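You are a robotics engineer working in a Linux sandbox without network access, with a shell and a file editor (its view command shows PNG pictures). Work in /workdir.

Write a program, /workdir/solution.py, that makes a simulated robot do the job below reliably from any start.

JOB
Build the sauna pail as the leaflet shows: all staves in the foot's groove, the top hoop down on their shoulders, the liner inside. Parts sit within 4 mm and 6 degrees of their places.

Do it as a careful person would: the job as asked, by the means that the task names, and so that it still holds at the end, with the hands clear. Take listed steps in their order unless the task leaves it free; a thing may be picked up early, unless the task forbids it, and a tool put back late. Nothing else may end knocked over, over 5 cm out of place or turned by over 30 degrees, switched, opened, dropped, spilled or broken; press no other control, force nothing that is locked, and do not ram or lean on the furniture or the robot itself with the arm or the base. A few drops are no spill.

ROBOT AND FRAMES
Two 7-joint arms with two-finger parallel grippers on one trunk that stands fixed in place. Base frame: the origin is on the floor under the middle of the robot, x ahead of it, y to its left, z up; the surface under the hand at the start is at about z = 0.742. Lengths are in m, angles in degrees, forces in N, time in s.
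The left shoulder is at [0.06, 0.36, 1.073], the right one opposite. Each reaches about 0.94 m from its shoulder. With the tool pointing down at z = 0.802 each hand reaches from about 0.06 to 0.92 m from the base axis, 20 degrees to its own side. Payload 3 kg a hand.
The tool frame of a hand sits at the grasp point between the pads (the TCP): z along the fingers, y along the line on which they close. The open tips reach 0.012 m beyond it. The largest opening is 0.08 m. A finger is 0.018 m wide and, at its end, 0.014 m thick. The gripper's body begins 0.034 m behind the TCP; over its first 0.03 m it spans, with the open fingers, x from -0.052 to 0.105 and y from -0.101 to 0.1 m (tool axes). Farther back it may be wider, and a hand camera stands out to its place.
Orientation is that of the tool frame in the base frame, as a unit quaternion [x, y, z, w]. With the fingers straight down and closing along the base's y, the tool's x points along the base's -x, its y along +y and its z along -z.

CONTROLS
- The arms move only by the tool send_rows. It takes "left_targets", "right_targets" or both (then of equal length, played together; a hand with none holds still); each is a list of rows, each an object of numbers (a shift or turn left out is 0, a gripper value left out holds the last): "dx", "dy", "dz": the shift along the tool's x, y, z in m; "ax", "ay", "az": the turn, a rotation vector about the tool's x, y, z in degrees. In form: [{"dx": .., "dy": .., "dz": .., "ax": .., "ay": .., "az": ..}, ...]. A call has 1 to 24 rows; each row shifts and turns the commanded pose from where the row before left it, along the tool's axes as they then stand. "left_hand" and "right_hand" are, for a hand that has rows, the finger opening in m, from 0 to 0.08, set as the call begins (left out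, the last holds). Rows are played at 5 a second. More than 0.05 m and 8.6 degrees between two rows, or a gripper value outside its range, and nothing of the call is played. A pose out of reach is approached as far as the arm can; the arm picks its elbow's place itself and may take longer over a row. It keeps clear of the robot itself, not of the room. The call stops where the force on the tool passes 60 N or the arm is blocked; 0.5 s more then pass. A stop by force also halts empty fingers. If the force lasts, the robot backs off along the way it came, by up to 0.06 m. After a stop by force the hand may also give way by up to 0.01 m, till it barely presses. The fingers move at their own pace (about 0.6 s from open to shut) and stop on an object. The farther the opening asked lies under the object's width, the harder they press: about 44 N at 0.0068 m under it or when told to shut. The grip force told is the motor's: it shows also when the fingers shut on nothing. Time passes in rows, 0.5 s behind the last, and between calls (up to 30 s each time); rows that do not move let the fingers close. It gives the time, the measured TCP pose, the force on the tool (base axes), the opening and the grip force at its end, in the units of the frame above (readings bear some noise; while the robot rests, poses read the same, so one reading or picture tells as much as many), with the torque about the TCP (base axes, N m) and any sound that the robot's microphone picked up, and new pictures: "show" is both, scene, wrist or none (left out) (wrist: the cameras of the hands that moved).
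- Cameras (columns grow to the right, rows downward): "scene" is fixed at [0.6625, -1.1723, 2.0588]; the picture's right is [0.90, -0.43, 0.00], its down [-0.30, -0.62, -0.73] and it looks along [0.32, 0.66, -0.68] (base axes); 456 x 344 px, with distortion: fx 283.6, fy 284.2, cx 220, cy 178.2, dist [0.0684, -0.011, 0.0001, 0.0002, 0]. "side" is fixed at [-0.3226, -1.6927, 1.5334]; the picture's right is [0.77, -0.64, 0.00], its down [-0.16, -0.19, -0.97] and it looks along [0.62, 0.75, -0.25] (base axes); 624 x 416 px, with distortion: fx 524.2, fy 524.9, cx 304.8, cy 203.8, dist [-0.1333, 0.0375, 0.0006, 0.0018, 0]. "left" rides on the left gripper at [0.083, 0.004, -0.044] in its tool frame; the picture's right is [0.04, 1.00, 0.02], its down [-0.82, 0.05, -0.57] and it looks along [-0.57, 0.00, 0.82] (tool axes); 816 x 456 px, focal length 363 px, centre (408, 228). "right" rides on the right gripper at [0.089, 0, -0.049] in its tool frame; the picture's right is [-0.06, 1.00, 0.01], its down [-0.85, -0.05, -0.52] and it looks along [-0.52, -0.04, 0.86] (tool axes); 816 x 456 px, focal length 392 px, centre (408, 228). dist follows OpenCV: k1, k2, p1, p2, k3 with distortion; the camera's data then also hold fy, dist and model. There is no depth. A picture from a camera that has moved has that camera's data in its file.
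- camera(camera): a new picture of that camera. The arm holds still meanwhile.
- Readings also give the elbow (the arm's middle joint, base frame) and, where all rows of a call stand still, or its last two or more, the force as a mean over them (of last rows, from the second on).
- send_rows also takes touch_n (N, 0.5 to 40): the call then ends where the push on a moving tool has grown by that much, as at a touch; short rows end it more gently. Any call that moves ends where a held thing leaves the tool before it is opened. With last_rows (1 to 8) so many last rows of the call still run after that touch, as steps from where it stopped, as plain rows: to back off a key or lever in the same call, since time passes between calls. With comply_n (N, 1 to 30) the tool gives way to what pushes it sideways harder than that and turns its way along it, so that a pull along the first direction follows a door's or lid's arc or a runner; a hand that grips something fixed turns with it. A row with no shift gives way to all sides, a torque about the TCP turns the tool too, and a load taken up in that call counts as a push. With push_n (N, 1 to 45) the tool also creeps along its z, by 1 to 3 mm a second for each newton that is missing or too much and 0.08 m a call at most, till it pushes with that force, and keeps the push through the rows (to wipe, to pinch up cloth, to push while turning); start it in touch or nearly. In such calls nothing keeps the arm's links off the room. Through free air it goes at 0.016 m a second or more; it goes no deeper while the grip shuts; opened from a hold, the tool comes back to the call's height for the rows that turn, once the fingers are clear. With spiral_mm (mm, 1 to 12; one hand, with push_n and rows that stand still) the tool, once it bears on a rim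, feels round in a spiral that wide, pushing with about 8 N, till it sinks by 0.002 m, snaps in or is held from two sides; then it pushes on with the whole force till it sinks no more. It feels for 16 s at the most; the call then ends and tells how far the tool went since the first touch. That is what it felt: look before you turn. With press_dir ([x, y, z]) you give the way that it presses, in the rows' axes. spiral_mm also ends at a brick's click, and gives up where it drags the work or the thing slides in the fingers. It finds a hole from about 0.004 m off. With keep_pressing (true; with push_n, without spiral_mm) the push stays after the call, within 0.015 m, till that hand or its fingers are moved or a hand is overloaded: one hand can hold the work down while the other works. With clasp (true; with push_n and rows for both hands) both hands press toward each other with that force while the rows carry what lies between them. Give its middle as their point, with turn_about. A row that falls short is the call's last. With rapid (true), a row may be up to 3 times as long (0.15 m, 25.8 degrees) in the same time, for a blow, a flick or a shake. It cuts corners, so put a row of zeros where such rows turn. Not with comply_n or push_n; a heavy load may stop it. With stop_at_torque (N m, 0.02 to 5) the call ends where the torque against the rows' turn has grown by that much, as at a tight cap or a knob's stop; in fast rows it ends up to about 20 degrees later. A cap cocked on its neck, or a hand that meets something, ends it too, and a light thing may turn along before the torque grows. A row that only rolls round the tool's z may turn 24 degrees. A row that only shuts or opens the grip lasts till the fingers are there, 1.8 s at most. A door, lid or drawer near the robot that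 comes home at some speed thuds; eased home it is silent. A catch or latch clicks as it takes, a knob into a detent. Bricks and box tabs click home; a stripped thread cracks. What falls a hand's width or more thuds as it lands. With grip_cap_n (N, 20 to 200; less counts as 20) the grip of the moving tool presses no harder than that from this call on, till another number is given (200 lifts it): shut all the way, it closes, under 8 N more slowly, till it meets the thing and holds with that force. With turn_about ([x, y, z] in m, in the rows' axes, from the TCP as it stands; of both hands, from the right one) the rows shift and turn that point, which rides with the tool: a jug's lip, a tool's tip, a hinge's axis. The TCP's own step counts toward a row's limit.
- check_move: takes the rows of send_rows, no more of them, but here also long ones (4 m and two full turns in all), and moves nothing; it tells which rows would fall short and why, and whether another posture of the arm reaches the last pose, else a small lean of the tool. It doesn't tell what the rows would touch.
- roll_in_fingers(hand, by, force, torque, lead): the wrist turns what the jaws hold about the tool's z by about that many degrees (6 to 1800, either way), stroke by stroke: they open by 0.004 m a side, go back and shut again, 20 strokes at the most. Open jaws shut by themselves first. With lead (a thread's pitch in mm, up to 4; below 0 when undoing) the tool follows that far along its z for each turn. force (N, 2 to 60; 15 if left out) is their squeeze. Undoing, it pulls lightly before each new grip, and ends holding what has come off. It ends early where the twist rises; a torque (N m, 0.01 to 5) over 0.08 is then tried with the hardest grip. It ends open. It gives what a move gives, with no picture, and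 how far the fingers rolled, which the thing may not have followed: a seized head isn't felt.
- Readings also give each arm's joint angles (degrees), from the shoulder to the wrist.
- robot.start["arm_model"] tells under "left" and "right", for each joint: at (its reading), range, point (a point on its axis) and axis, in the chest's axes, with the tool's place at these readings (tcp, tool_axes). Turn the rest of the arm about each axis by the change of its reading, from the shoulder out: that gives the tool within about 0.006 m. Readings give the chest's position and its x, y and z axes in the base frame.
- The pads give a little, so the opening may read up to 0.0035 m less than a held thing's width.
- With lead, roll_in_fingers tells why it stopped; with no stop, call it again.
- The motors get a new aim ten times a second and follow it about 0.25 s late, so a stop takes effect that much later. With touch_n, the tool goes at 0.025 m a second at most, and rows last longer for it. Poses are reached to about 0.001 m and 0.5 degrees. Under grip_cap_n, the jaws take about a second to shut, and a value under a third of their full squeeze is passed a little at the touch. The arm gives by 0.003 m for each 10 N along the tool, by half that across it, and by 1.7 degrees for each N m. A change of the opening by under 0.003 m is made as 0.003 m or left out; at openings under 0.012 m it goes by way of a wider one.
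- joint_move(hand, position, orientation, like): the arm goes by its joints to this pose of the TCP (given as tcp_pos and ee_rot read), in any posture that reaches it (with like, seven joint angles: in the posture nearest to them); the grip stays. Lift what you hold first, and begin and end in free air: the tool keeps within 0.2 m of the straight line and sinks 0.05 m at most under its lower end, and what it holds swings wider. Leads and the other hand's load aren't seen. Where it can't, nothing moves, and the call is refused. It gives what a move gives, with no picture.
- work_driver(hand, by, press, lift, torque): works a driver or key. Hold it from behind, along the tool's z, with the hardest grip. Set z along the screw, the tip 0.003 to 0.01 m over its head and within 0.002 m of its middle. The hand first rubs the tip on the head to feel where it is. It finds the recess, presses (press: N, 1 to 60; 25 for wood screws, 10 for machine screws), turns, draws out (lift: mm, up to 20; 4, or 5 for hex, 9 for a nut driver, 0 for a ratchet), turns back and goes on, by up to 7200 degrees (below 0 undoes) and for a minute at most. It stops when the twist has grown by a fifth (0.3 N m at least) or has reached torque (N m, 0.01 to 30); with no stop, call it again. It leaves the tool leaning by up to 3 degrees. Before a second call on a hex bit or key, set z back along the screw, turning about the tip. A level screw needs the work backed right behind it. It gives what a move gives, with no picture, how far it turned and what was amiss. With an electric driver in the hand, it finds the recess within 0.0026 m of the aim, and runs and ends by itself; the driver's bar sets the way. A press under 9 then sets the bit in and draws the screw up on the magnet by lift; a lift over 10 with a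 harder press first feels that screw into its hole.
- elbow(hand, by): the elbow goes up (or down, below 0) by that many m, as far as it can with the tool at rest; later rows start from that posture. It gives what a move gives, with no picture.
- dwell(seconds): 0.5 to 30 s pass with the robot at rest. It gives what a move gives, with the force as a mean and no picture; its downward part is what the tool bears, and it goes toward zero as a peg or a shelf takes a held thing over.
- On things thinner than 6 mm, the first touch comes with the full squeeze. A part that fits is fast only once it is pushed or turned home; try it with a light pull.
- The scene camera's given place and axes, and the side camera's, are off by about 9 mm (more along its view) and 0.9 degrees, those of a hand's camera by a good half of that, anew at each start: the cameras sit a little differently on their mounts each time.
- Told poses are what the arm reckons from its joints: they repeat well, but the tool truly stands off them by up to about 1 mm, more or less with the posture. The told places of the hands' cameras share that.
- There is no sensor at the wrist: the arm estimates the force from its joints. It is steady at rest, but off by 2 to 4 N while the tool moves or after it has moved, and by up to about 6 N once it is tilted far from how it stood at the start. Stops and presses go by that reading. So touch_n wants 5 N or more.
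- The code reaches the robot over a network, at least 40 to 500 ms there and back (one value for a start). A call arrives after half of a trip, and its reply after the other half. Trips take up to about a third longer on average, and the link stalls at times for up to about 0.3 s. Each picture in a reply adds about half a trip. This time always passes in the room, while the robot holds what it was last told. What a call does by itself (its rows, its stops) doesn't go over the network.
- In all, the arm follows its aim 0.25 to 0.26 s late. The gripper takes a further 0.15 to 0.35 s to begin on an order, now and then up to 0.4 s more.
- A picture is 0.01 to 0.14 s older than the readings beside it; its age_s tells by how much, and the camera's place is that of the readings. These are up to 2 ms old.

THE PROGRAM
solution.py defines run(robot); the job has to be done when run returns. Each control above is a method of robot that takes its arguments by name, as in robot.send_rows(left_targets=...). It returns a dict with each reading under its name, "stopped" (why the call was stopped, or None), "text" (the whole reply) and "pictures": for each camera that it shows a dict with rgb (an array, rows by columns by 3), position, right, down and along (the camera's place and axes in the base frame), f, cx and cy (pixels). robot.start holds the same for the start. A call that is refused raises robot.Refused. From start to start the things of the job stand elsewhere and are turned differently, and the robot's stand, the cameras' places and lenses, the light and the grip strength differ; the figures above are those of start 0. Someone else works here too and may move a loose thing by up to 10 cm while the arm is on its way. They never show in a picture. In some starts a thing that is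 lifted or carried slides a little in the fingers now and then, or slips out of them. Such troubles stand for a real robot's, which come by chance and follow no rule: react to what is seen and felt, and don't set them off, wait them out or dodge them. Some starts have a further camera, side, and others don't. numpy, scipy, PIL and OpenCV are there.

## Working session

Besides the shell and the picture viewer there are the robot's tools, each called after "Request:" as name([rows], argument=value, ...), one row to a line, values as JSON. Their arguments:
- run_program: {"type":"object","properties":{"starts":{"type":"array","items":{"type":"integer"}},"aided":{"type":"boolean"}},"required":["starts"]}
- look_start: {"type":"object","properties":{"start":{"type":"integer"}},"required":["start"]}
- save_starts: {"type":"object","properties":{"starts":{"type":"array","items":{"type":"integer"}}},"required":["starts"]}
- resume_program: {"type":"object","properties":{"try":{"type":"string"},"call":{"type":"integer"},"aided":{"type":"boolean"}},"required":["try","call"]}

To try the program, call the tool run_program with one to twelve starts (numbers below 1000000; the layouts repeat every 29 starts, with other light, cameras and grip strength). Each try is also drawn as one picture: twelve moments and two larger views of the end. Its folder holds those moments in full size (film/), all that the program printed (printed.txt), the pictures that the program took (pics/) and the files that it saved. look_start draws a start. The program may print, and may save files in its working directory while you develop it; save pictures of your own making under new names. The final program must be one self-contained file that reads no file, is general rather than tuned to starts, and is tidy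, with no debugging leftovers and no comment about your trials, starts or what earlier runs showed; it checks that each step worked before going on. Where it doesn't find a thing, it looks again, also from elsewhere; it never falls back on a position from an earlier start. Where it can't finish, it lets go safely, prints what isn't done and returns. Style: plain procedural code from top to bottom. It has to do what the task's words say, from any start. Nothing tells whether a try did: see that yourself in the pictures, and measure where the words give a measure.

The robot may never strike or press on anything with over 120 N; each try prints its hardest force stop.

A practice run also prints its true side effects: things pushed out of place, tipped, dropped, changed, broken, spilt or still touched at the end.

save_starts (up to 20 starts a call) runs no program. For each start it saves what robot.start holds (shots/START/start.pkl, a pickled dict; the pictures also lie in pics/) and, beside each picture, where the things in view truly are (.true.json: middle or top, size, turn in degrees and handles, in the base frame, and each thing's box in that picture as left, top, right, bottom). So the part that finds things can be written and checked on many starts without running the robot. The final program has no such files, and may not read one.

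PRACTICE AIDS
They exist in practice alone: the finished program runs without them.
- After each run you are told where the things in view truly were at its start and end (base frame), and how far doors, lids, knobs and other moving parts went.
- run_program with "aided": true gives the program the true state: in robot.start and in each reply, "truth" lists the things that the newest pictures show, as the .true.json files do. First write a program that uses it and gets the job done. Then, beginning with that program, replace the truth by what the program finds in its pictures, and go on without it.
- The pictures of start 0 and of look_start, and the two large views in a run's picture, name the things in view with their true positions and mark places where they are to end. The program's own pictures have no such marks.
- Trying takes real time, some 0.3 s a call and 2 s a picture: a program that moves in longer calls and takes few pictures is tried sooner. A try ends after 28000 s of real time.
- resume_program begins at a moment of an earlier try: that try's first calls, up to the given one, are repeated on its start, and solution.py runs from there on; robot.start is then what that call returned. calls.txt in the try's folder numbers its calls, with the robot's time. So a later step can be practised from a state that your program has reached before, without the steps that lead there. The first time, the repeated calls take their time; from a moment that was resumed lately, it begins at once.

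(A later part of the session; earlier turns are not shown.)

View /workdir/m.png

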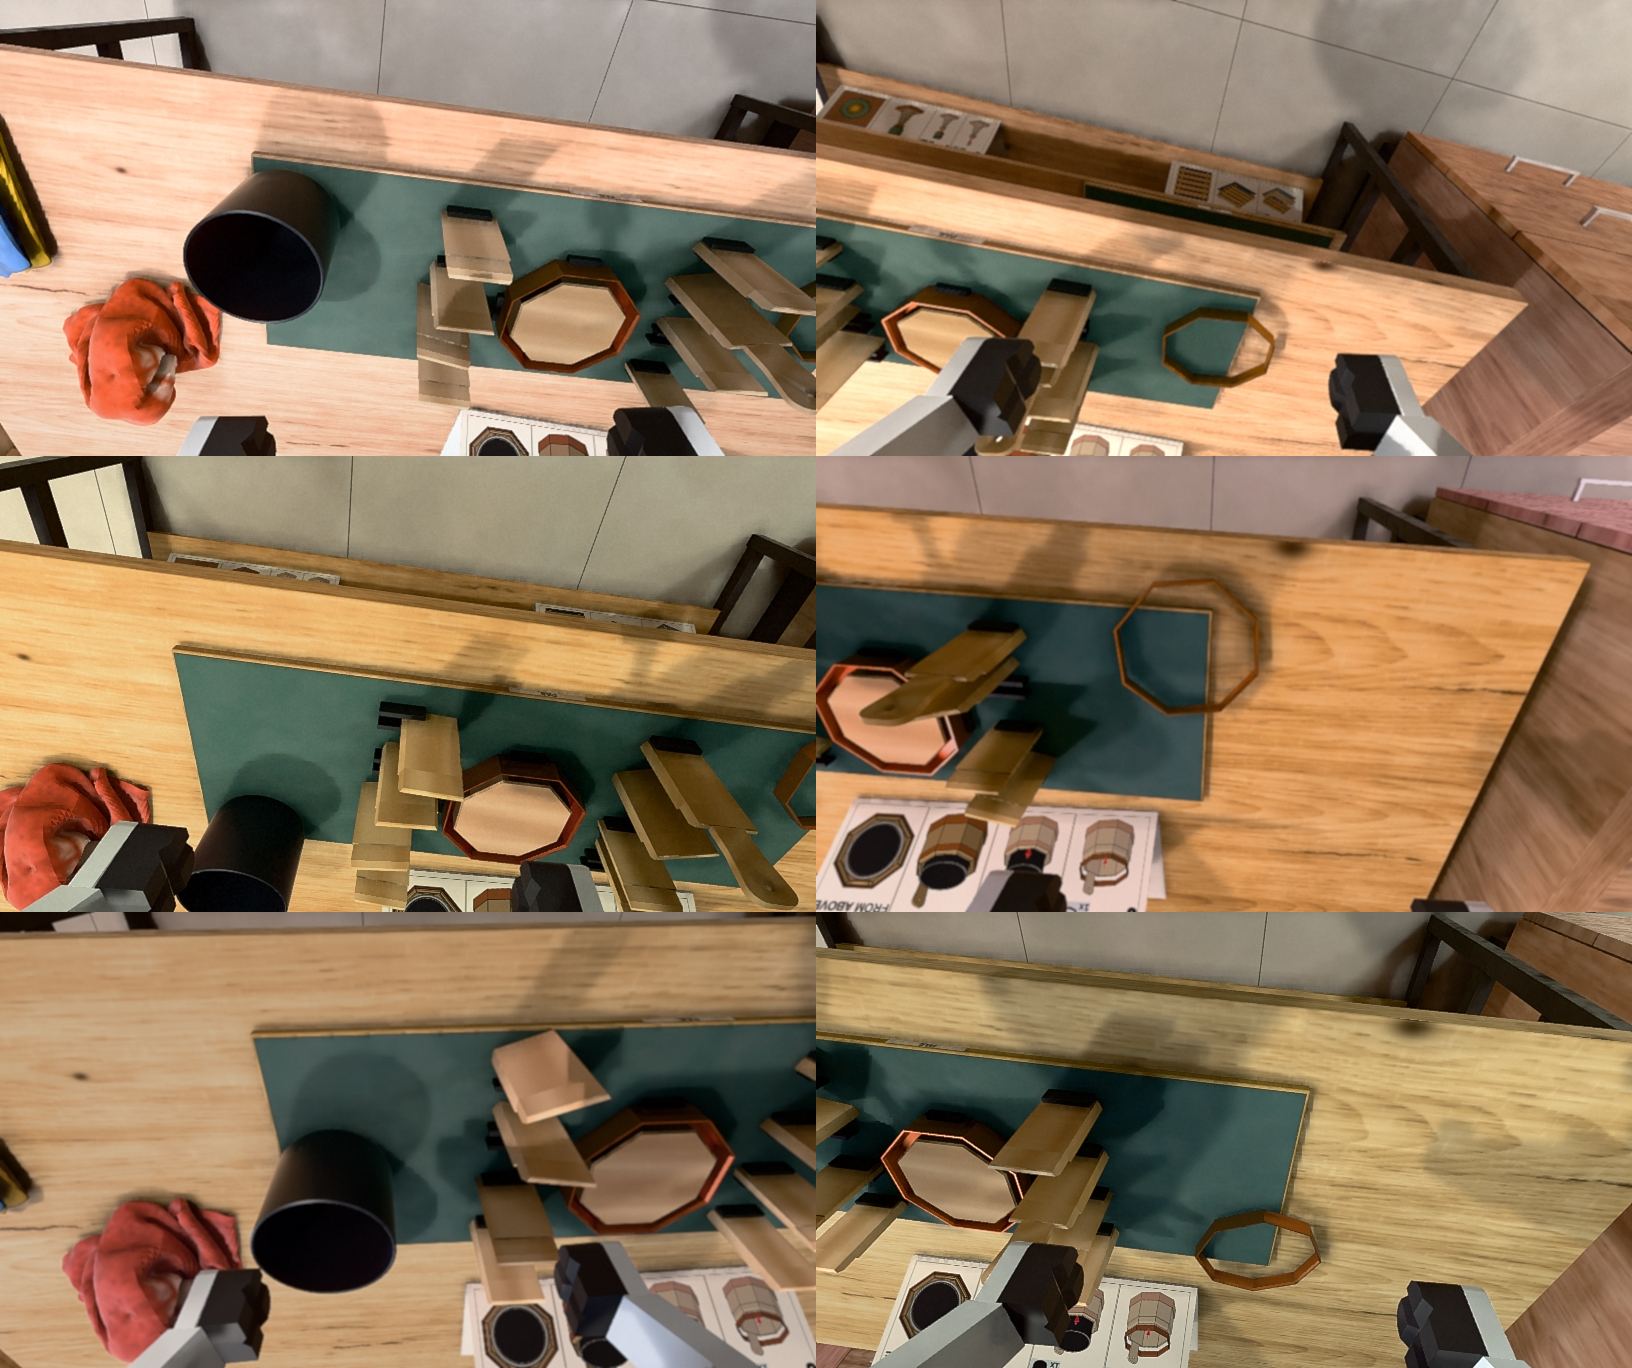

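```bash
cd /workdir; cat > solution.py <<'E'
import numpy as np, json
from scipy.spatial.transform import Rotation as Rot
S={}
def pose(h):
    r=S['r']; return np.array(r[h+'_tcp_pos']),Rot.from_quat(r[h+'_ee_rot']).as_matrix()
def go(robot,h,p,R,**kw):
    p0,R0=pose(h); p=np.array(p,float)
    rv=Rot.from_matrix(R0.T@R).as_rotvec()
    n=int(max(1,np.ceil(np.linalg.norm(p-p0)/0.04),np.ceil(np.degrees(np.linalg.norm(rv))/8)))
    rows=[]
    for i in range(n):
        Ri=R0@Rot.from_rotvec(rv*i/n).as_matrix()
        d=Ri.T@(p-p0)/n; a=np.degrees(rv)/n
        rows.append(dict(zip(['dx','dy','dz','ax','ay','az'],map(float,[*d,*a]))))
    for i in range(0,n,24):
        S['r']=robot.send_rows(**{h+'_targets':rows[i:i+24]},**kw)
    p1,R1=pose(h)
    print('go',h,np.round(p,4),'err',np.round((p1-p)*1000,1),np.round(np.degrees(Rot.from_matrix(R1@R.T).as_rotvec()),2),S['r']['stopped'],S['r'][h+'_joint angles'])
def camtool(h,r):
    c=r['pictures'][h]; p,R=pose(h)
    C=np.array([c['right'],c['down'],c['along']]).T
    return R.T@(c['position']-p),R.T@C
def run(robot):
    S['r']=robot.start
    T=robot.start['truth']
    print(T)
    T=T['things'] if isinstance(T,dict) else T
    foot=[t for t in T if 'foot' in t['name']][0]
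    F=np.array(foot['centre']); yaw=foot['yaw']+90
    B=Rot.from_euler('z',yaw,degrees=True).as_matrix()
    D=np.diag([-1.,1,-1])
    cp,cR=camtool('right',robot.start)
    def look(tgt,dist,pitch,az):
        R=B@Rot.from_euler('ZY',[az,-pitch],degrees=True).as_matrix()@D
        al=R@cR[:,2]
        p=F+B@np.array(tgt)-al*dist-R@cp
        go(robot,'right',p,R)
        r=robot.camera(camera='right')
        return r
    r=look([0.22,0,0.13],0.27,35,0); print(r['text'], list(r))
    print(S['r']['text'])
    look([0.22,0.06,0.18],0.19,35,0)
    look([0.22,-0.06,0.18],0.19,35,0)
    look([0,0,0],0.30,-10,0)
    look([0,0,0],0.28,-30,0)
    look([0,-0.14,0.09],0.2,-30,0)
    look([-0.09,-0.14,0.09],0.18,0,0)
    look([-0.09,-0.14,0.09],0.18,0,60)
    look([-0.09,-0.14,0.09],0.18,15,90)
    look([0,-0.14,0.09],0.18,15,90)
E
```

```text
(no output)
```

Request:
run_program(starts=[0], aided=true)

```text
start 0: the program ran to its end; ended at 20 s after 20 calls; force stops 0; side effects: none; picture: runs/003_start0/film.png
truly, at the start (base frame, m): long handle stave middle [0.755, -0.128, 0.839], turned 93.0 degrees; pail stave middle [0.826, -0.418, 0.806], turned -104.0 degrees; pail stave middle [0.761, -0.417, 0.806], turned -113.0 degrees; pail stave middle [0.725, -0.397, 0.806], turned 79.0 degrees; pail stave middle [0.903, -0.147, 0.806], turned -101.0 degrees; pail stave middle [0.716, -0.111, 0.806], turned 79.0 degrees; pail stave middle [0.662, -0.385, 0.806], turned -101.0 degrees; pail stave middle [0.821, -0.123, 0.806], turned 82.0 degrees; copper top hoop middle [0.813, 0.069, 0.762], turned 86.0 degrees; black pail liner middle [0.651, -0.575, 0.804], turned -40.0 degrees; pail foot middle [0.801, -0.27, 0.768], turned -101.0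 degrees; pail work board middle [0.783, -0.266, 0.756], turned -101.0 degrees
truly, at the end (base frame, m): long handle stave middle [0.755, -0.128, 0.839], turned 93.0 degrees; pail stave middle [0.826, -0.418, 0.806], turned -104.0 degrees; pail stave middle [0.761, -0.417, 0.806], turned -113.0 degrees; pail stave middle [0.725, -0.397, 0.806], turned 79.0 degrees; pail stave middle [0.903, -0.147, 0.806], turned -101.0 degrees; pail stave middle [0.716, -0.111, 0.806], turned 79.0 degrees; pail stave middle [0.662, -0.385, 0.806], turned -101.0 degrees; pail stave middle [0.821, -0.123, 0.806], turned 82.0 degrees; copper top hoop middle [0.813, 0.069, 0.762], turned 86.0 degrees; black pail liner middle [0.651, -0.575, 0.804], turned -40.0 degrees; pail foot middle [0.801, -0.27, 0.768], turned -101.0 degrees; pail work board middle [0.783, -0.266, 0.756], turned -101.0 degrees; red t-shirt middle [0.829, -0.805, 0.774], its own corners (two of the hem, then the upper outer ends) [[0.75, -0.795, 0.743], [0.823, -0.8, 0.743], [0.858, -0.911, 0.743], [0.79, -0.719, 0.743]], the middle of its top edge [0.907, -0.843, 0.747], 21% lying open
', 'centre': [0.651, -0.575, 0.804], 'size': [0.119, 0.119, 0.102], 'yaw': -40.0, 'tilt': 0, 'foot_top_z': [0.753, 0.855]}, {'name': 'pail foot', 'centre': [0.801, -0.27, 0.768], 'size': [0.149, 0.149, 0.029], 'yaw': -101.0, 'tilt': 0, 'foot_top_z': [0.753, 0.782]}, {'name': 'pail work board', 'centre': [0.783, -0.266, 0.756], 'size': [0.732, 0.27, 0.029], 'yaw': -101.0, 'tilt': 0, 'foot_top_z': [0.742, 0.771]}]
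go right [ 0.8763 -0.2715  1.0171] err [ 0.  -0.2 -0.1] [-0.02  0.17  0.04] None [9.0, 38.9, -3.0, 81.5, -18.4, 27.5, 32.2]
taken ['stopped', 'text', 'taken', 'truth', 'pictures']
time_s: 2.7
left_tcp_pos: [0.4818, 0.0567, 1.0208]
left_ee_rot: [0.0, 1.0, 0.0, 0.0]
left_wrist_force: [0.4, -1.3, -0.9]
left_moment: [0.02, -0.1, -0.37]
left_gripper_width: 0.0799
left_grip_force: 0.0
left_joint angles: [30.6, -1.5, 5.1, 128.2, 0.2, 53.3, 35.6]
left_elbow: [0.12, 0.316, 1.391]
right_tcp_pos: [0.8763, -0.2717, 1.017]
right_ee_rot: [0.091, 0.95, -0.029, 0.298]
right_wrist_force: [-0.7, -0.9, -1.7]
right_moment: [0.01, -0.17, -0.12]
right_gripper_width: 0.0799
right_grip_force: 0.0
right_joint angles: [9.0, 38.9, -3.0, 81.5, -18.4, 27.5, 32.2]
right_elbow: [0.3199, -0.323, 1.2671]
right joints allow a turn about the tool's z of: [120.0, -260.0]
chest position: [0.0002, 0.0002, 1.073]
chest axes: [[1.0, 0.0002, -0.0001], [-0.0002, 1.0, 0.0], [0.0001, 0.0, 1.0]]
go right [ 0.9588 -0.23    1.0347] err [-7.6 -4.  -0.2] [-0.04 -0.08  0.04] None [10.3, 68.5, -1.7, 26.9, -13.1, 52.2, 26.2]
go right [ 0.9359 -0.3478  1.0347] err [ 0.1  0.4 -0.6] [0.08 0.02 0.07] None [-0.6, 51.2, 3.7, 58.3, -15.8, 36.9, 21.5]
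go right [ 0.7746 -0.2504  0.9833] err [0.4 0.6 0.1] [ 0.26 -0.34 -0.2 ] None [1.1, 44.4, 10.8, 64.4, -3.8, 80.8, 21.6]
go right [ 0.8488 -0.2657  0.9605] err [-54.1  10.9  15.2] [ -2.87 -14.47  -0.35] None [4.3, 66.6, 9.4, 24.9, -3.5, 103.2, 20.1]
go right [ 0.8229 -0.4069  0.9706] err [-28.8 149.7   5.1] [ -2.87 -14.47  -0.35] None [4.3, 67.9, 9.5, 22.5, -3.6, 104.3, 19.8]
go right [ 0.683  -0.3806  0.9622] err [0.4 0.8 0.3] [0.02 0.23 0.09] None [-11.0, 19.9, 9.9, 108.6, -4.2, 52.0, 11.8]
go right [ 0.6761 -0.388   0.9622] err [-0.  -1.1  0. ] [0.31 0.14 0.03] None [-18.9, 19.4, 17.3, 110.2, -7.0, 51.6, -47.2]
go right [ 0.6712 -0.4195  0.9574] err [-0.3 -0.2  0.5] [-0.09 -0.28  0.16] None [-32.6, 20.0, 25.4, 112.4, 8.6, 48.8, -93.6]
go right [ 0.7596 -0.4367  0.9574] err [ 0.2 -0.2 -0.5] [-0.03  0.36  0.24] None [-27.3, 35.8, 22.3, 87.9, 2.4, 58.2, -89.3]
```

```bash
cd /workdir; ls runs/003_start0 runs/003_start0/*/; cat runs/003_start0/calls.txt | cut -c1-200; cat > mon.py <<'E'
import sys,cv2,numpy as np
fs=sys.argv[1:]; rot=False
if fs[0]=='-r': rot=True; fs=fs[1:]
ims=[cv2.imread(f) for f in fs]
if rot: ims=[i[::-1,::-1].copy() for i in ims]
ims=[cv2.resize(i,ims[0].shape[1::-1]) for i in ims]
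for i,f in zip(ims,fs): cv2.putText(i,f[-30:],(4,14),0,0.45,(0,255,255),1)
if len(ims)%2: ims.append(ims[0]*0)
cv2.imwrite('m.png',np.vstack([np.hstack(ims[i:i+2]) for i in range(0,len(ims),2)]))
E
python3 mon.py -r $(ls runs/003_start0/pics/*right.png | sed -n 2,7p)
```

```text
runs/003_start0:
calls.txt
film
film.png
pics
printed.txt
solution.py

runs/003_start0/film/:
00_0s.png
01_0s.png
02_6s.png
03_6s.png
04_6s.png
05_13s.png
06_13s.png
07_19s.png
08_19s.png
09_19s.png
10_20s.png
11_20s.png

runs/003_start0/pics/:
000_left.json
000_left.png
000_right.json
000_right.png
000_scene.json
000_scene.png
000_side.json
000_side.png
002_right.json
002_right.png
004_right.json
004_right.png
007_right.json
007_right.png
009_right.json
009_right.png
011_right.json
011_right.png
013_right.json
013_right.png
016_right.json
016_right.png
018_right.json
018_right.png
020_right.json
020_right.png
023_right.json
023_right.png
1 2.7 s send_rows
2 2.8 s camera
3 4.2 s send_rows
4 4.2 s camera
5 5.7 s send_rows
6 5.8 s camera
7 7.8 s send_rows
8 7.8 s camera
9 9.2 s send_rows
10 9.2 s camera
11 10.3 s send_rows
12 10.4 s camera
13 13.3 s send_rows
14 13.4 s camera
15 16.4 s send_rows
16 16.5 s camera
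17 18.1 s send_rows
18 18.2 s camera
19 19.5 s send_rows
20 19.5 s camera
```

View /workdir/m.png

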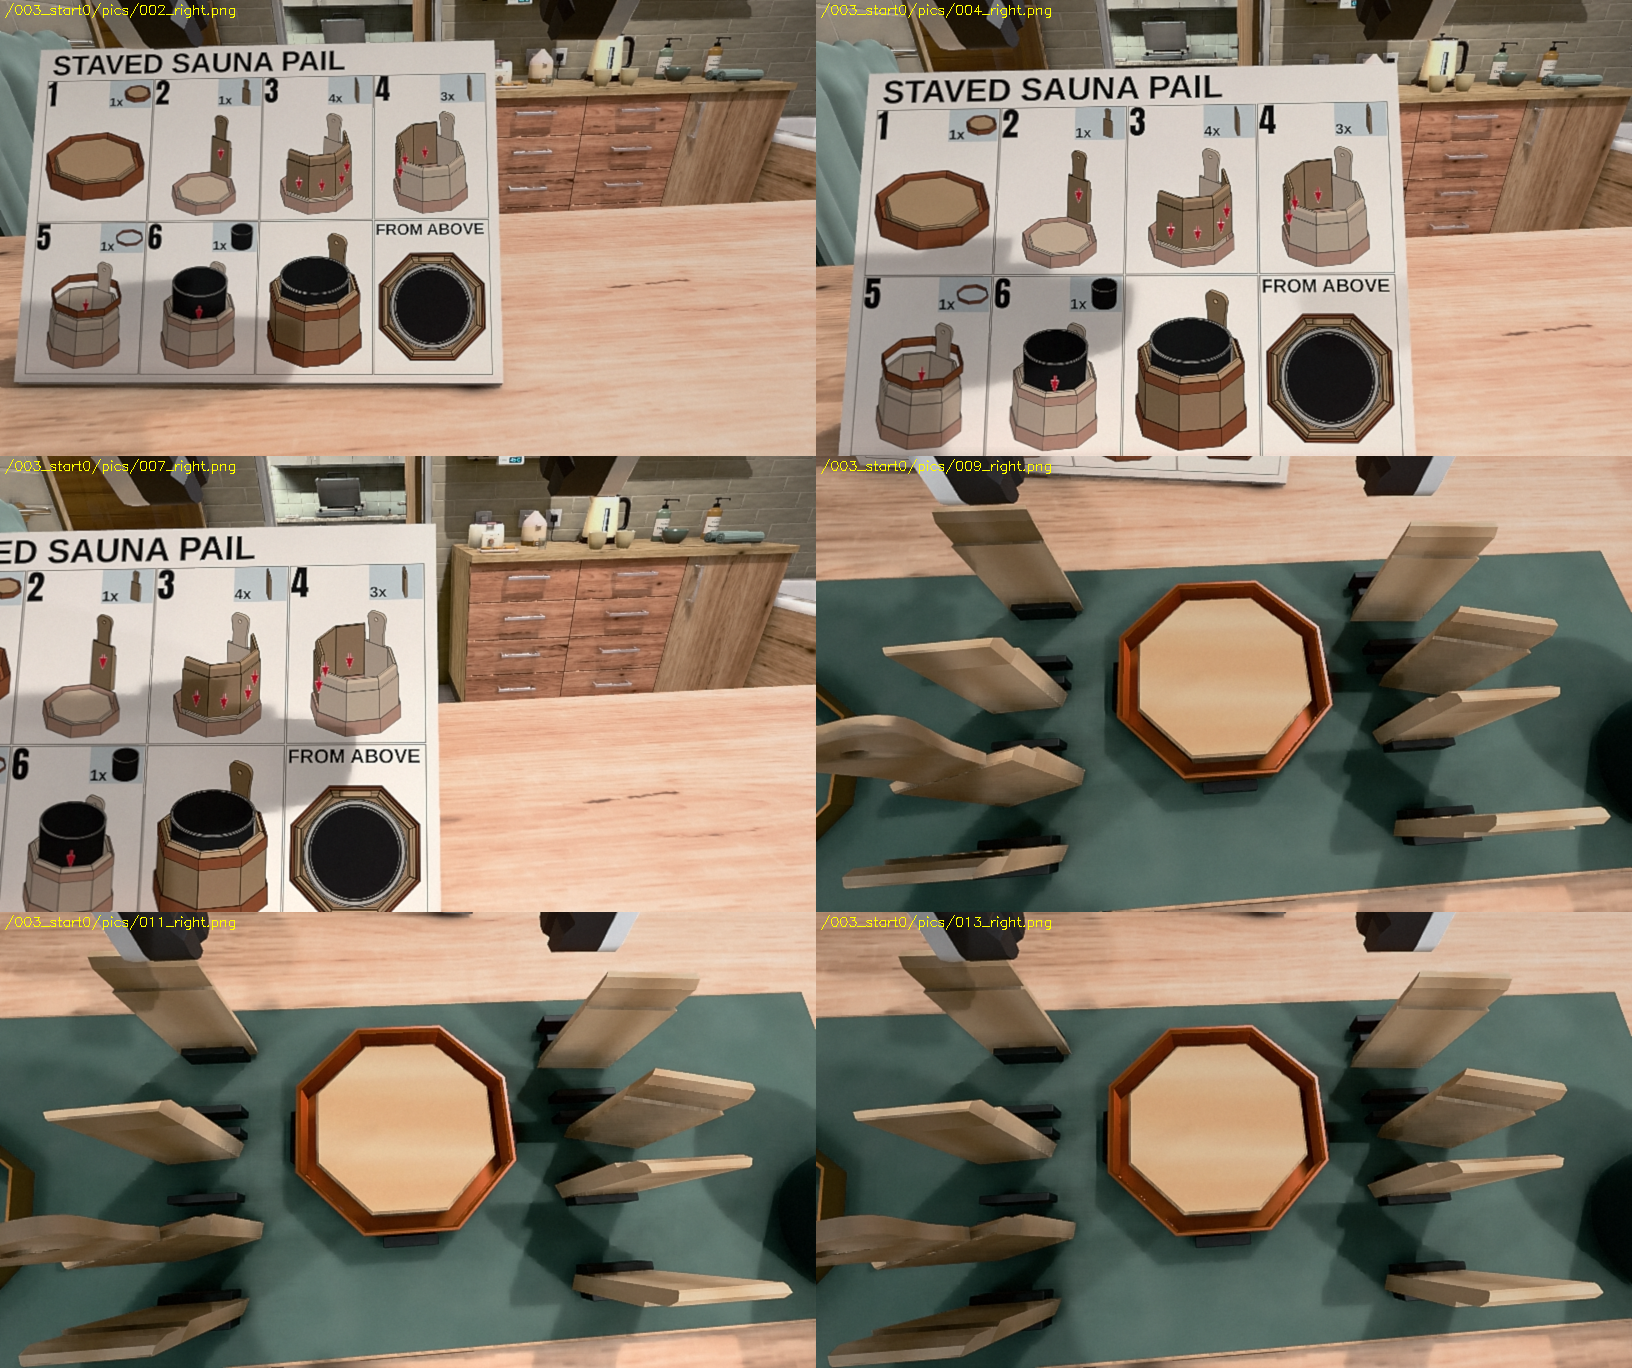

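```bash
cd /workdir; python3 -c "
import cv2
i=cv2.imread('runs/003_start0/pics/004_right.png')[::-1,::-1][50:456,20:600]
cv2.imwrite('z.png',cv2.resize(i,None,fx=3,fy=3,interpolation=cv2.INTER_CUBIC))"; python3 mon.py -r $(ls runs/003_start0/pics/*right.png | sed -n 8,11p)
```

```text
(no output)
```

View /workdir/z.png

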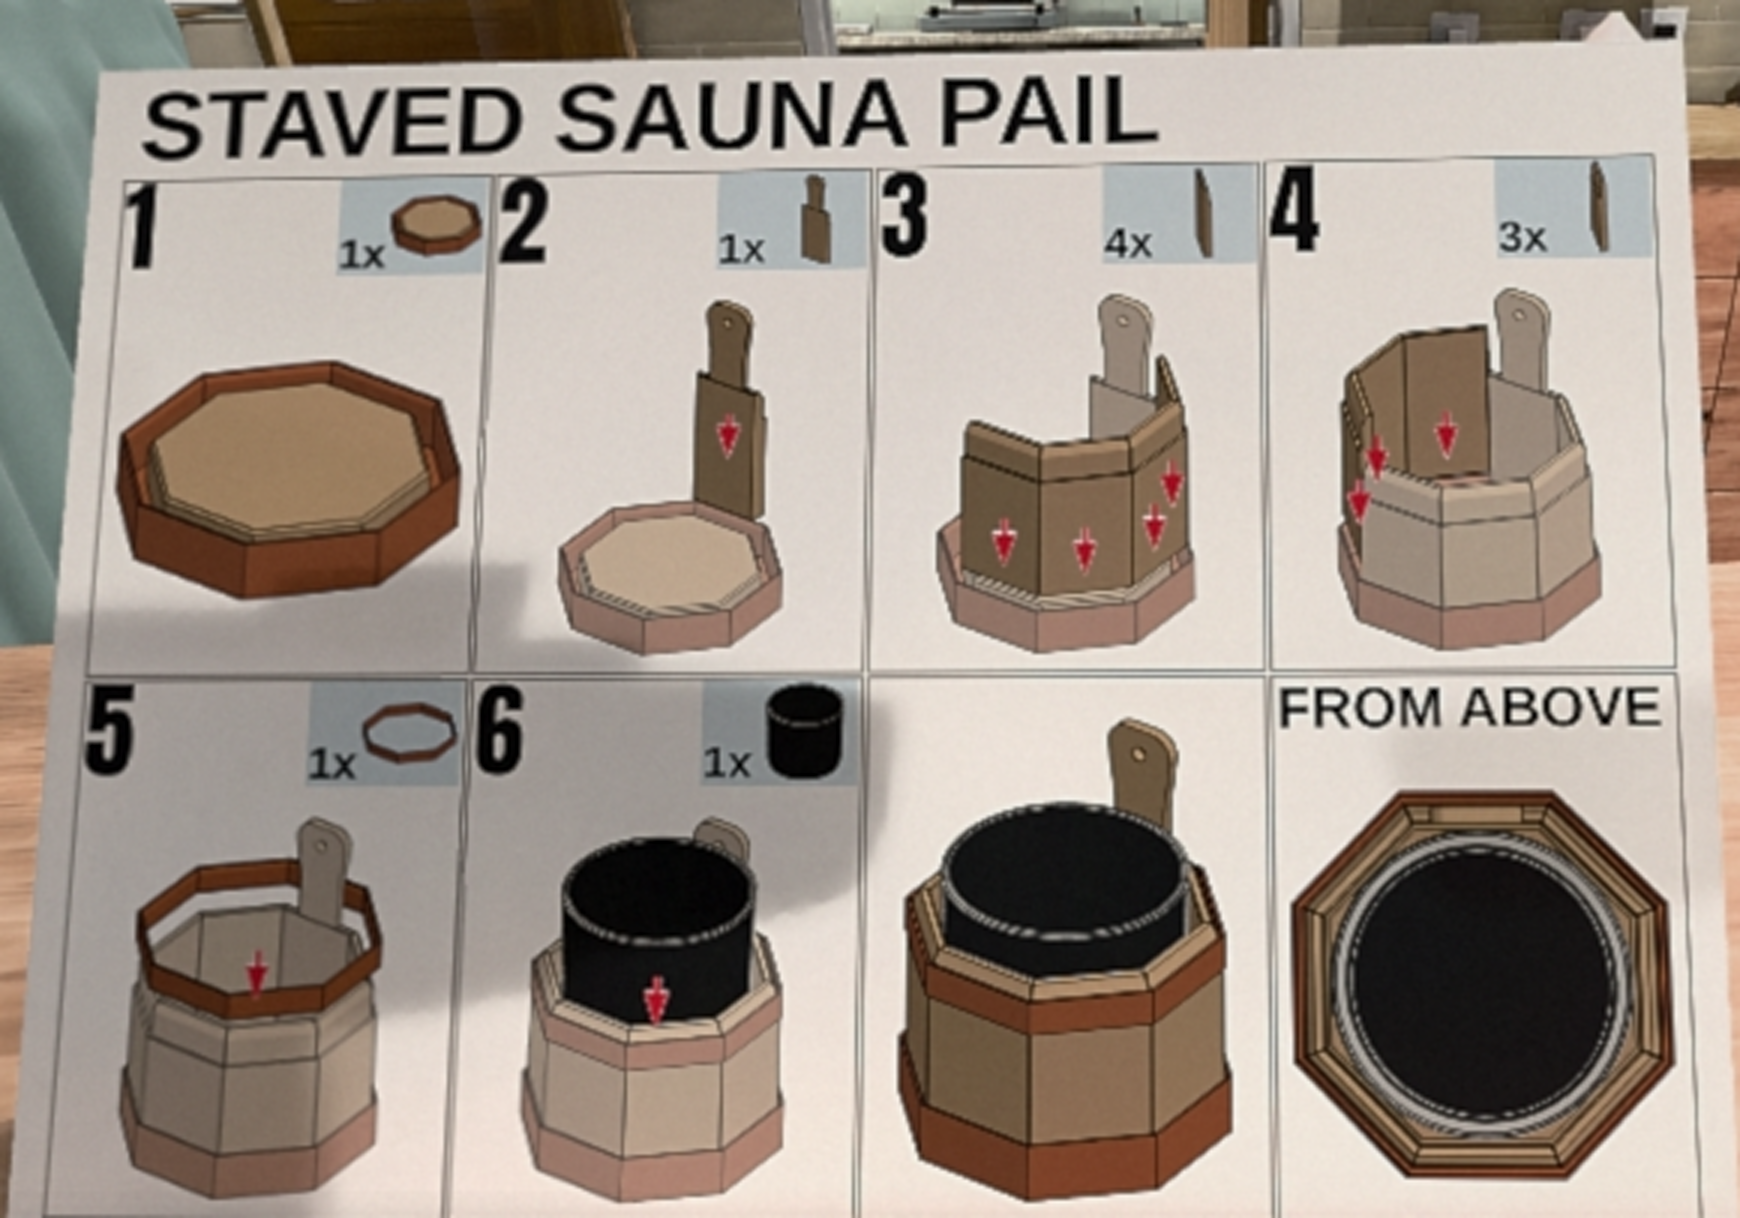

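View /workdir/m.png

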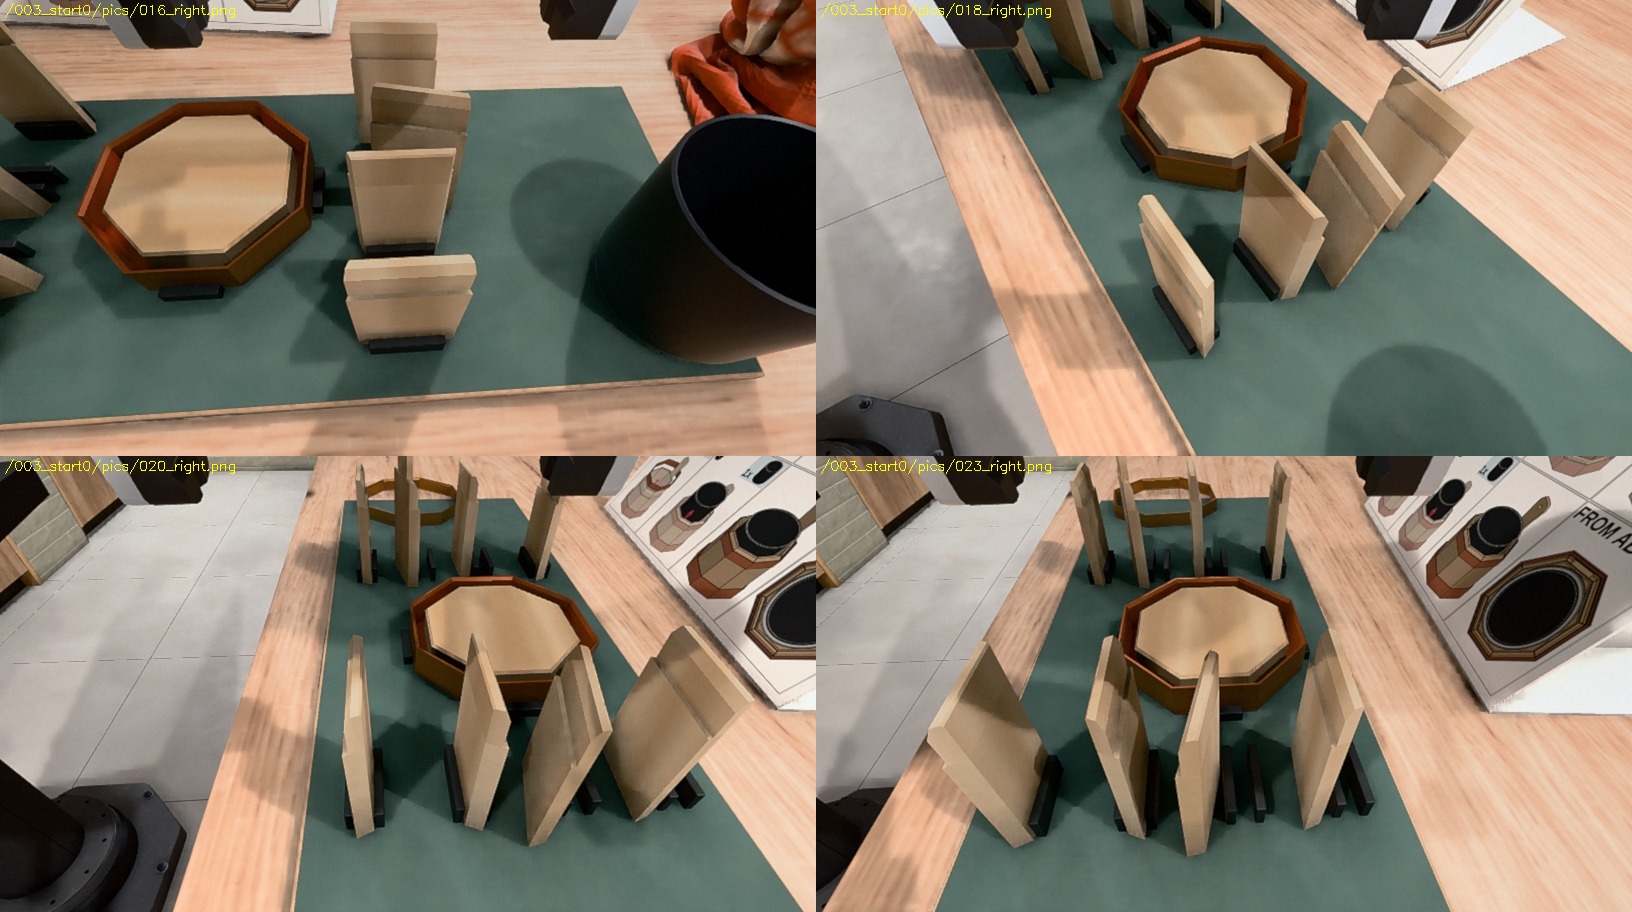

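View /workdir/runs/003_start0/film.png

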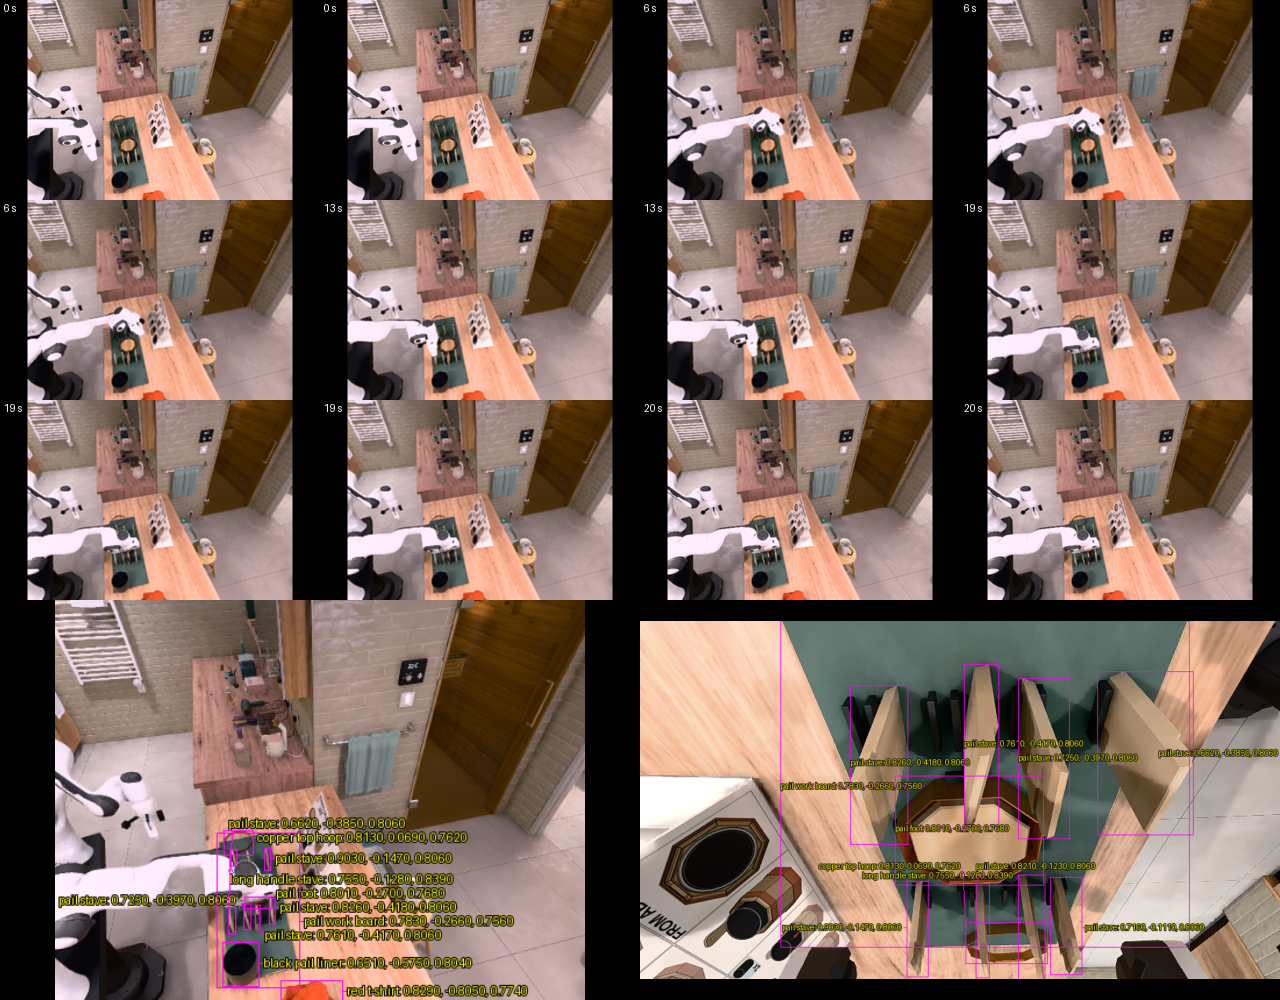

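```bash
cd /workdir; mkdir -p dev; cp solution.py dev/explore1.py; python3 - <<'E'
s=open('solution.py').read()
s=s[:s.index("    cp,cR=camtool")]
s=s.replace("    print(T)\n","")
s+='''    CT={h:camtool(h,robot.start) for h in('left','right')}
    def look(h,tgt,dist,pitch,az,up=False):
        cp,cR=CT[h]
        R=B@Rot.from_euler('ZY',[az,-pitch],degrees=True).as_matrix()@D
        al=R@cR[:,2]
        p=np.array(tgt)-al*dist-R@cp
        if up:
            p0,R0=pose(h); go(robot,h,[p0[0],p0[1],1.0],R0); go(robot,h,[p[0],p[1],1.0],R)
        go(robot,h,p,R)
        return robot.camera(camera=h)
    hoop=np.array([t for t in T if 'hoop' in t['name']][0]['centre'])
    liner=np.array([t for t in T if 'liner' in t['name']][0]['centre'])
    # gripper
    G=np.array([0.55,0.05,1.0])
    go(robot,'left',G,D,left_hand=0.03)
    look('right',G+[0,0,0.04],0.36,55,90)
    go(robot,'left',G,Rot.from_euler('z',90,degrees=True).as_matrix()@D)
    robot.camera(camera='right')
    look('right',G+[0,0,0.02],0.24,55,90)
    look('right',G+[0,0,0.04],0.36,55,90)
    go(robot,'left',[0.5,0.35,1.05],D,left_hand=0.08)
    for az in (90,45,0,-45,-90):
        look('right',F,0.3,0,az)
    for az in (0,):
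        look('right',F,0.2,0,az)
        look('right',F,0.14,0,az)
        look('right',F+B@[-0.06,0,0],0.13,-15,az)
        look('right',F+B@[-0.03,0,0],0.15,25,az)
    look('right',F,0.3,0,0)
    for az in (-45,0,45,90,135):
        look('right',liner,0.24,0,az)
    look('right',liner,0.25,30,45)
    go(robot,'right',[0.5,-0.4,1.05],D)
    for az in (0,-45,-90):
        look('left',hoop,0.17,0,az)
    look('left',hoop,0.2,25,-90)
    st=min([t for t in T if 'pail stave' in t['name'] and t['centre'][1]>F[1]],key=lambda t:t['centre'][0])
    c=np.array(st['centre'])
    look('left',c+[0,0,0.02],0.16,30,-90)
    look('left',c+[0,0,0.02],0.16,30,-60)
    look('left',c+[0,0,0.02],0.15,30,-30)
    look('left',c+[0,0,0.02],0.14,35,0)
    look('left',c+[0,0,0.05],0.13,-10,0)
    print(robot.check_move(left_targets=[dict(dz=-0.2),dict(dx=-0.3),dict(az=200)]))
    print(robot.check_move(left_targets=[dict(dz=-0.2),dict(az=170)]))
    print(robot.check_move(left_targets=[dict(dz=-0.2)]))
'''
open('solution.py','w').write(s)
E
```

```text
(no output)
```

Request:
run_program(starts=[1], aided=true)

```text
start 1: the program ran to its end; ended at 82 s after 64 calls; force stops 0; side effects: none; picture: runs/004_start1/film.png
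truly, at the start (base frame, m): long handle stave middle [0.803, -0.124, 0.843], turned -81.0 degrees; pail stave middle [0.867, -0.113, 0.809], turned -81.0 degrees; pail stave middle [0.608, 0.152, 0.809], turned -79.0 degrees; pail stave middle [0.738, -0.134, 0.809], turned 99.0 degrees; pail stave middle [0.674, -0.144, 0.809], turned 99.0 degrees; pail stave middle [0.822, 0.17, 0.809], turned 99.0 degrees; pail stave middle [0.693, 0.149, 0.809], turned 99.0 degrees; pail stave middle [0.758, 0.16, 0.809], turned -81.0 degrees; copper top hoop middle [0.644, 0.32, 0.764], turned 29.0 degrees; black pail liner middle [0.824, -0.309, 0.808], turned -98.0 degrees; pail work board middle [0.748, 0.013, 0.758], turned -81.0 degrees; pail foot middle [0.767, 0.016, 0.77], turned -81.0 degrees
truly, at the end (base frame, m): long handle stave middle [0.803, -0.124, 0.843], turned -81.0 degrees; pail stave middle [0.867, -0.113, 0.809], turned -81.0 degrees; pail stave middle [0.608, 0.152, 0.809], turned -79.0 degrees; pail stave middle [0.738, -0.134, 0.809], turned 99.0 degrees; pail stave middle [0.674, -0.144, 0.809], turned 99.0 degrees; pail stave middle [0.822, 0.17, 0.809], turned 99.0 degrees; pail stave middle [0.693, 0.149, 0.809], turned 99.0 degrees; pail stave middle [0.758, 0.16, 0.809], turned -81.0 degrees; copper top hoop middle [0.644, 0.32, 0.764], turned 29.0 degrees; black pail liner middle [0.824, -0.309, 0.808], turned -98.0 degrees; pail foot middle [0.767, 0.016, 0.77], turned -81.0 degrees; pail work board middle [0.748, 0.013, 0.758], turned -81.0 degrees; pail leaflet middle [1.04, 0.006, 0.876], turned -90.0 degrees
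, 'size': [0.122, 0.122, 0.105], 'yaw': -98.0, 'tilt': 0, 'foot_top_z': [0.755, 0.86]}, {'name': 'pail foot', 'centre': [0.767, 0.016, 0.77], 'size': [0.153, 0.153, 0.03], 'yaw': -81.0, 'tilt': 0, 'foot_top_z': [0.755, 0.785]}, {'name': 'pail work board', 'centre': [0.748, 0.013, 0.758], 'size': [0.752, 0.277, 0.03], 'yaw': -81.0, 'tilt': 0, 'foot_top_z': [0.743, 0.773]}, {'name': 'pail leaflet', 'centre': [1.04, 0.006, 0.876], 'size': [0.42, 0.193, 0.265], 'yaw': -90.0, 'tilt': 0, 'foot_top_z': [0.743, 1.009]}], 'pictures': {}}
{'stopped': None, 'text': 'every row is in reach', 'every row is in reach': '', 'truth': [{'name': 'long handle stave', 'centre': [0.803, -0.124, 0.843], 'size': [0.06, 0.01, 0.176], 'yaw': -81.0, 'tilt': 0, 'foot_top_z': [0.755, 0.931]}, {'name': 'pail stave', 'centre': [0.867, -0.113, 0.809], 'size': [0.06, 0.01, 0.109], 'yaw': -81.0, 'tilt': 0, 'foot_top_z': [0.755, 0.864]}, {'name': 'pail stave', 'centre': [0.608, 0.152, 0.809], 'size': [0.06, 0.01, 0.109], 'yaw': -79.0, 'tilt': 0, 'foot_top_z': [0.755, 0.864]}, {'name': 'pail stave', 'centre': [0.738, -0.134, 0.809], 'size': [0.06, 0.01, 0.109], 'yaw': 99.0, 'tilt': 0, 'foot_top_z': [0.755, 0.864]}, {'name': 'pail stave', 'centre': [0.674, -0.144, 0.809], 'size': [0.06, 0.01, 0.109], 'yaw': 99.0, 'tilt': 0, 'foot_top_z': [0.755, 0.864]}, {'name': 'pail stave', 'centre': [0.822, 0.17, 0.809], 'size': [0.06, 0.01, 0.109], 'yaw': 99.0, 'tilt': 0, 'foot_top_z': [0.755, 0.864]}, {'name': 'pail stave', 'centre': [0.693, 0.149, 0.809], 'size': [0.06, 0.01, 0.109], 'yaw': 99.0, 'tilt': 0, 'foot_top_z': [0.755, 0.864]}, {'name': 'pail stave', 'centre': [0.758, 0.16, 0.809], 'size': [0.06, 0.01, 0.109], 'yaw': -81.0, 'tilt': 0, 'foot_top_z': [0.755, 0.864]}, {'name': 'copper top hoop', 'centre': [0.644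, 0.32, 0.764], 'size': [0.149, 0.149, 0.018], 'yaw': 29.0, 'tilt': 0, 'foot_top_z': [0.755, 0.773]}, {'name': 'black pail liner', 'centre': [0.824, -0.309, 0.808], 'size': [0.122, 0.122, 0.105], 'yaw': -98.0, 'tilt': 0, 'foot_top_z': [0.755, 0.86]}, {'name': 'pail foot', 'centre': [0.767, 0.016, 0.77], 'size': [0.153, 0.153, 0.03], 'yaw': -81.0, 'tilt': 0, 'foot_top_z': [0.755, 0.785]}, {'name': 'pail work board', 'centre': [0.748, 0.013, 0.758], 'size': [0.752, 0.277, 0.03], 'yaw': -81.0, 'tilt': 0, 'foot_top_z': [0.743, 0.773]}, {'name': 'pail leaflet', 'centre': [1.04, 0.006, 0.876], 'size': [0.42, 0.193, 0.265], 'yaw': -90.0, 'tilt': 0, 'foot_top_z': [0.743, 1.009]}], 'pictures': {}}
```

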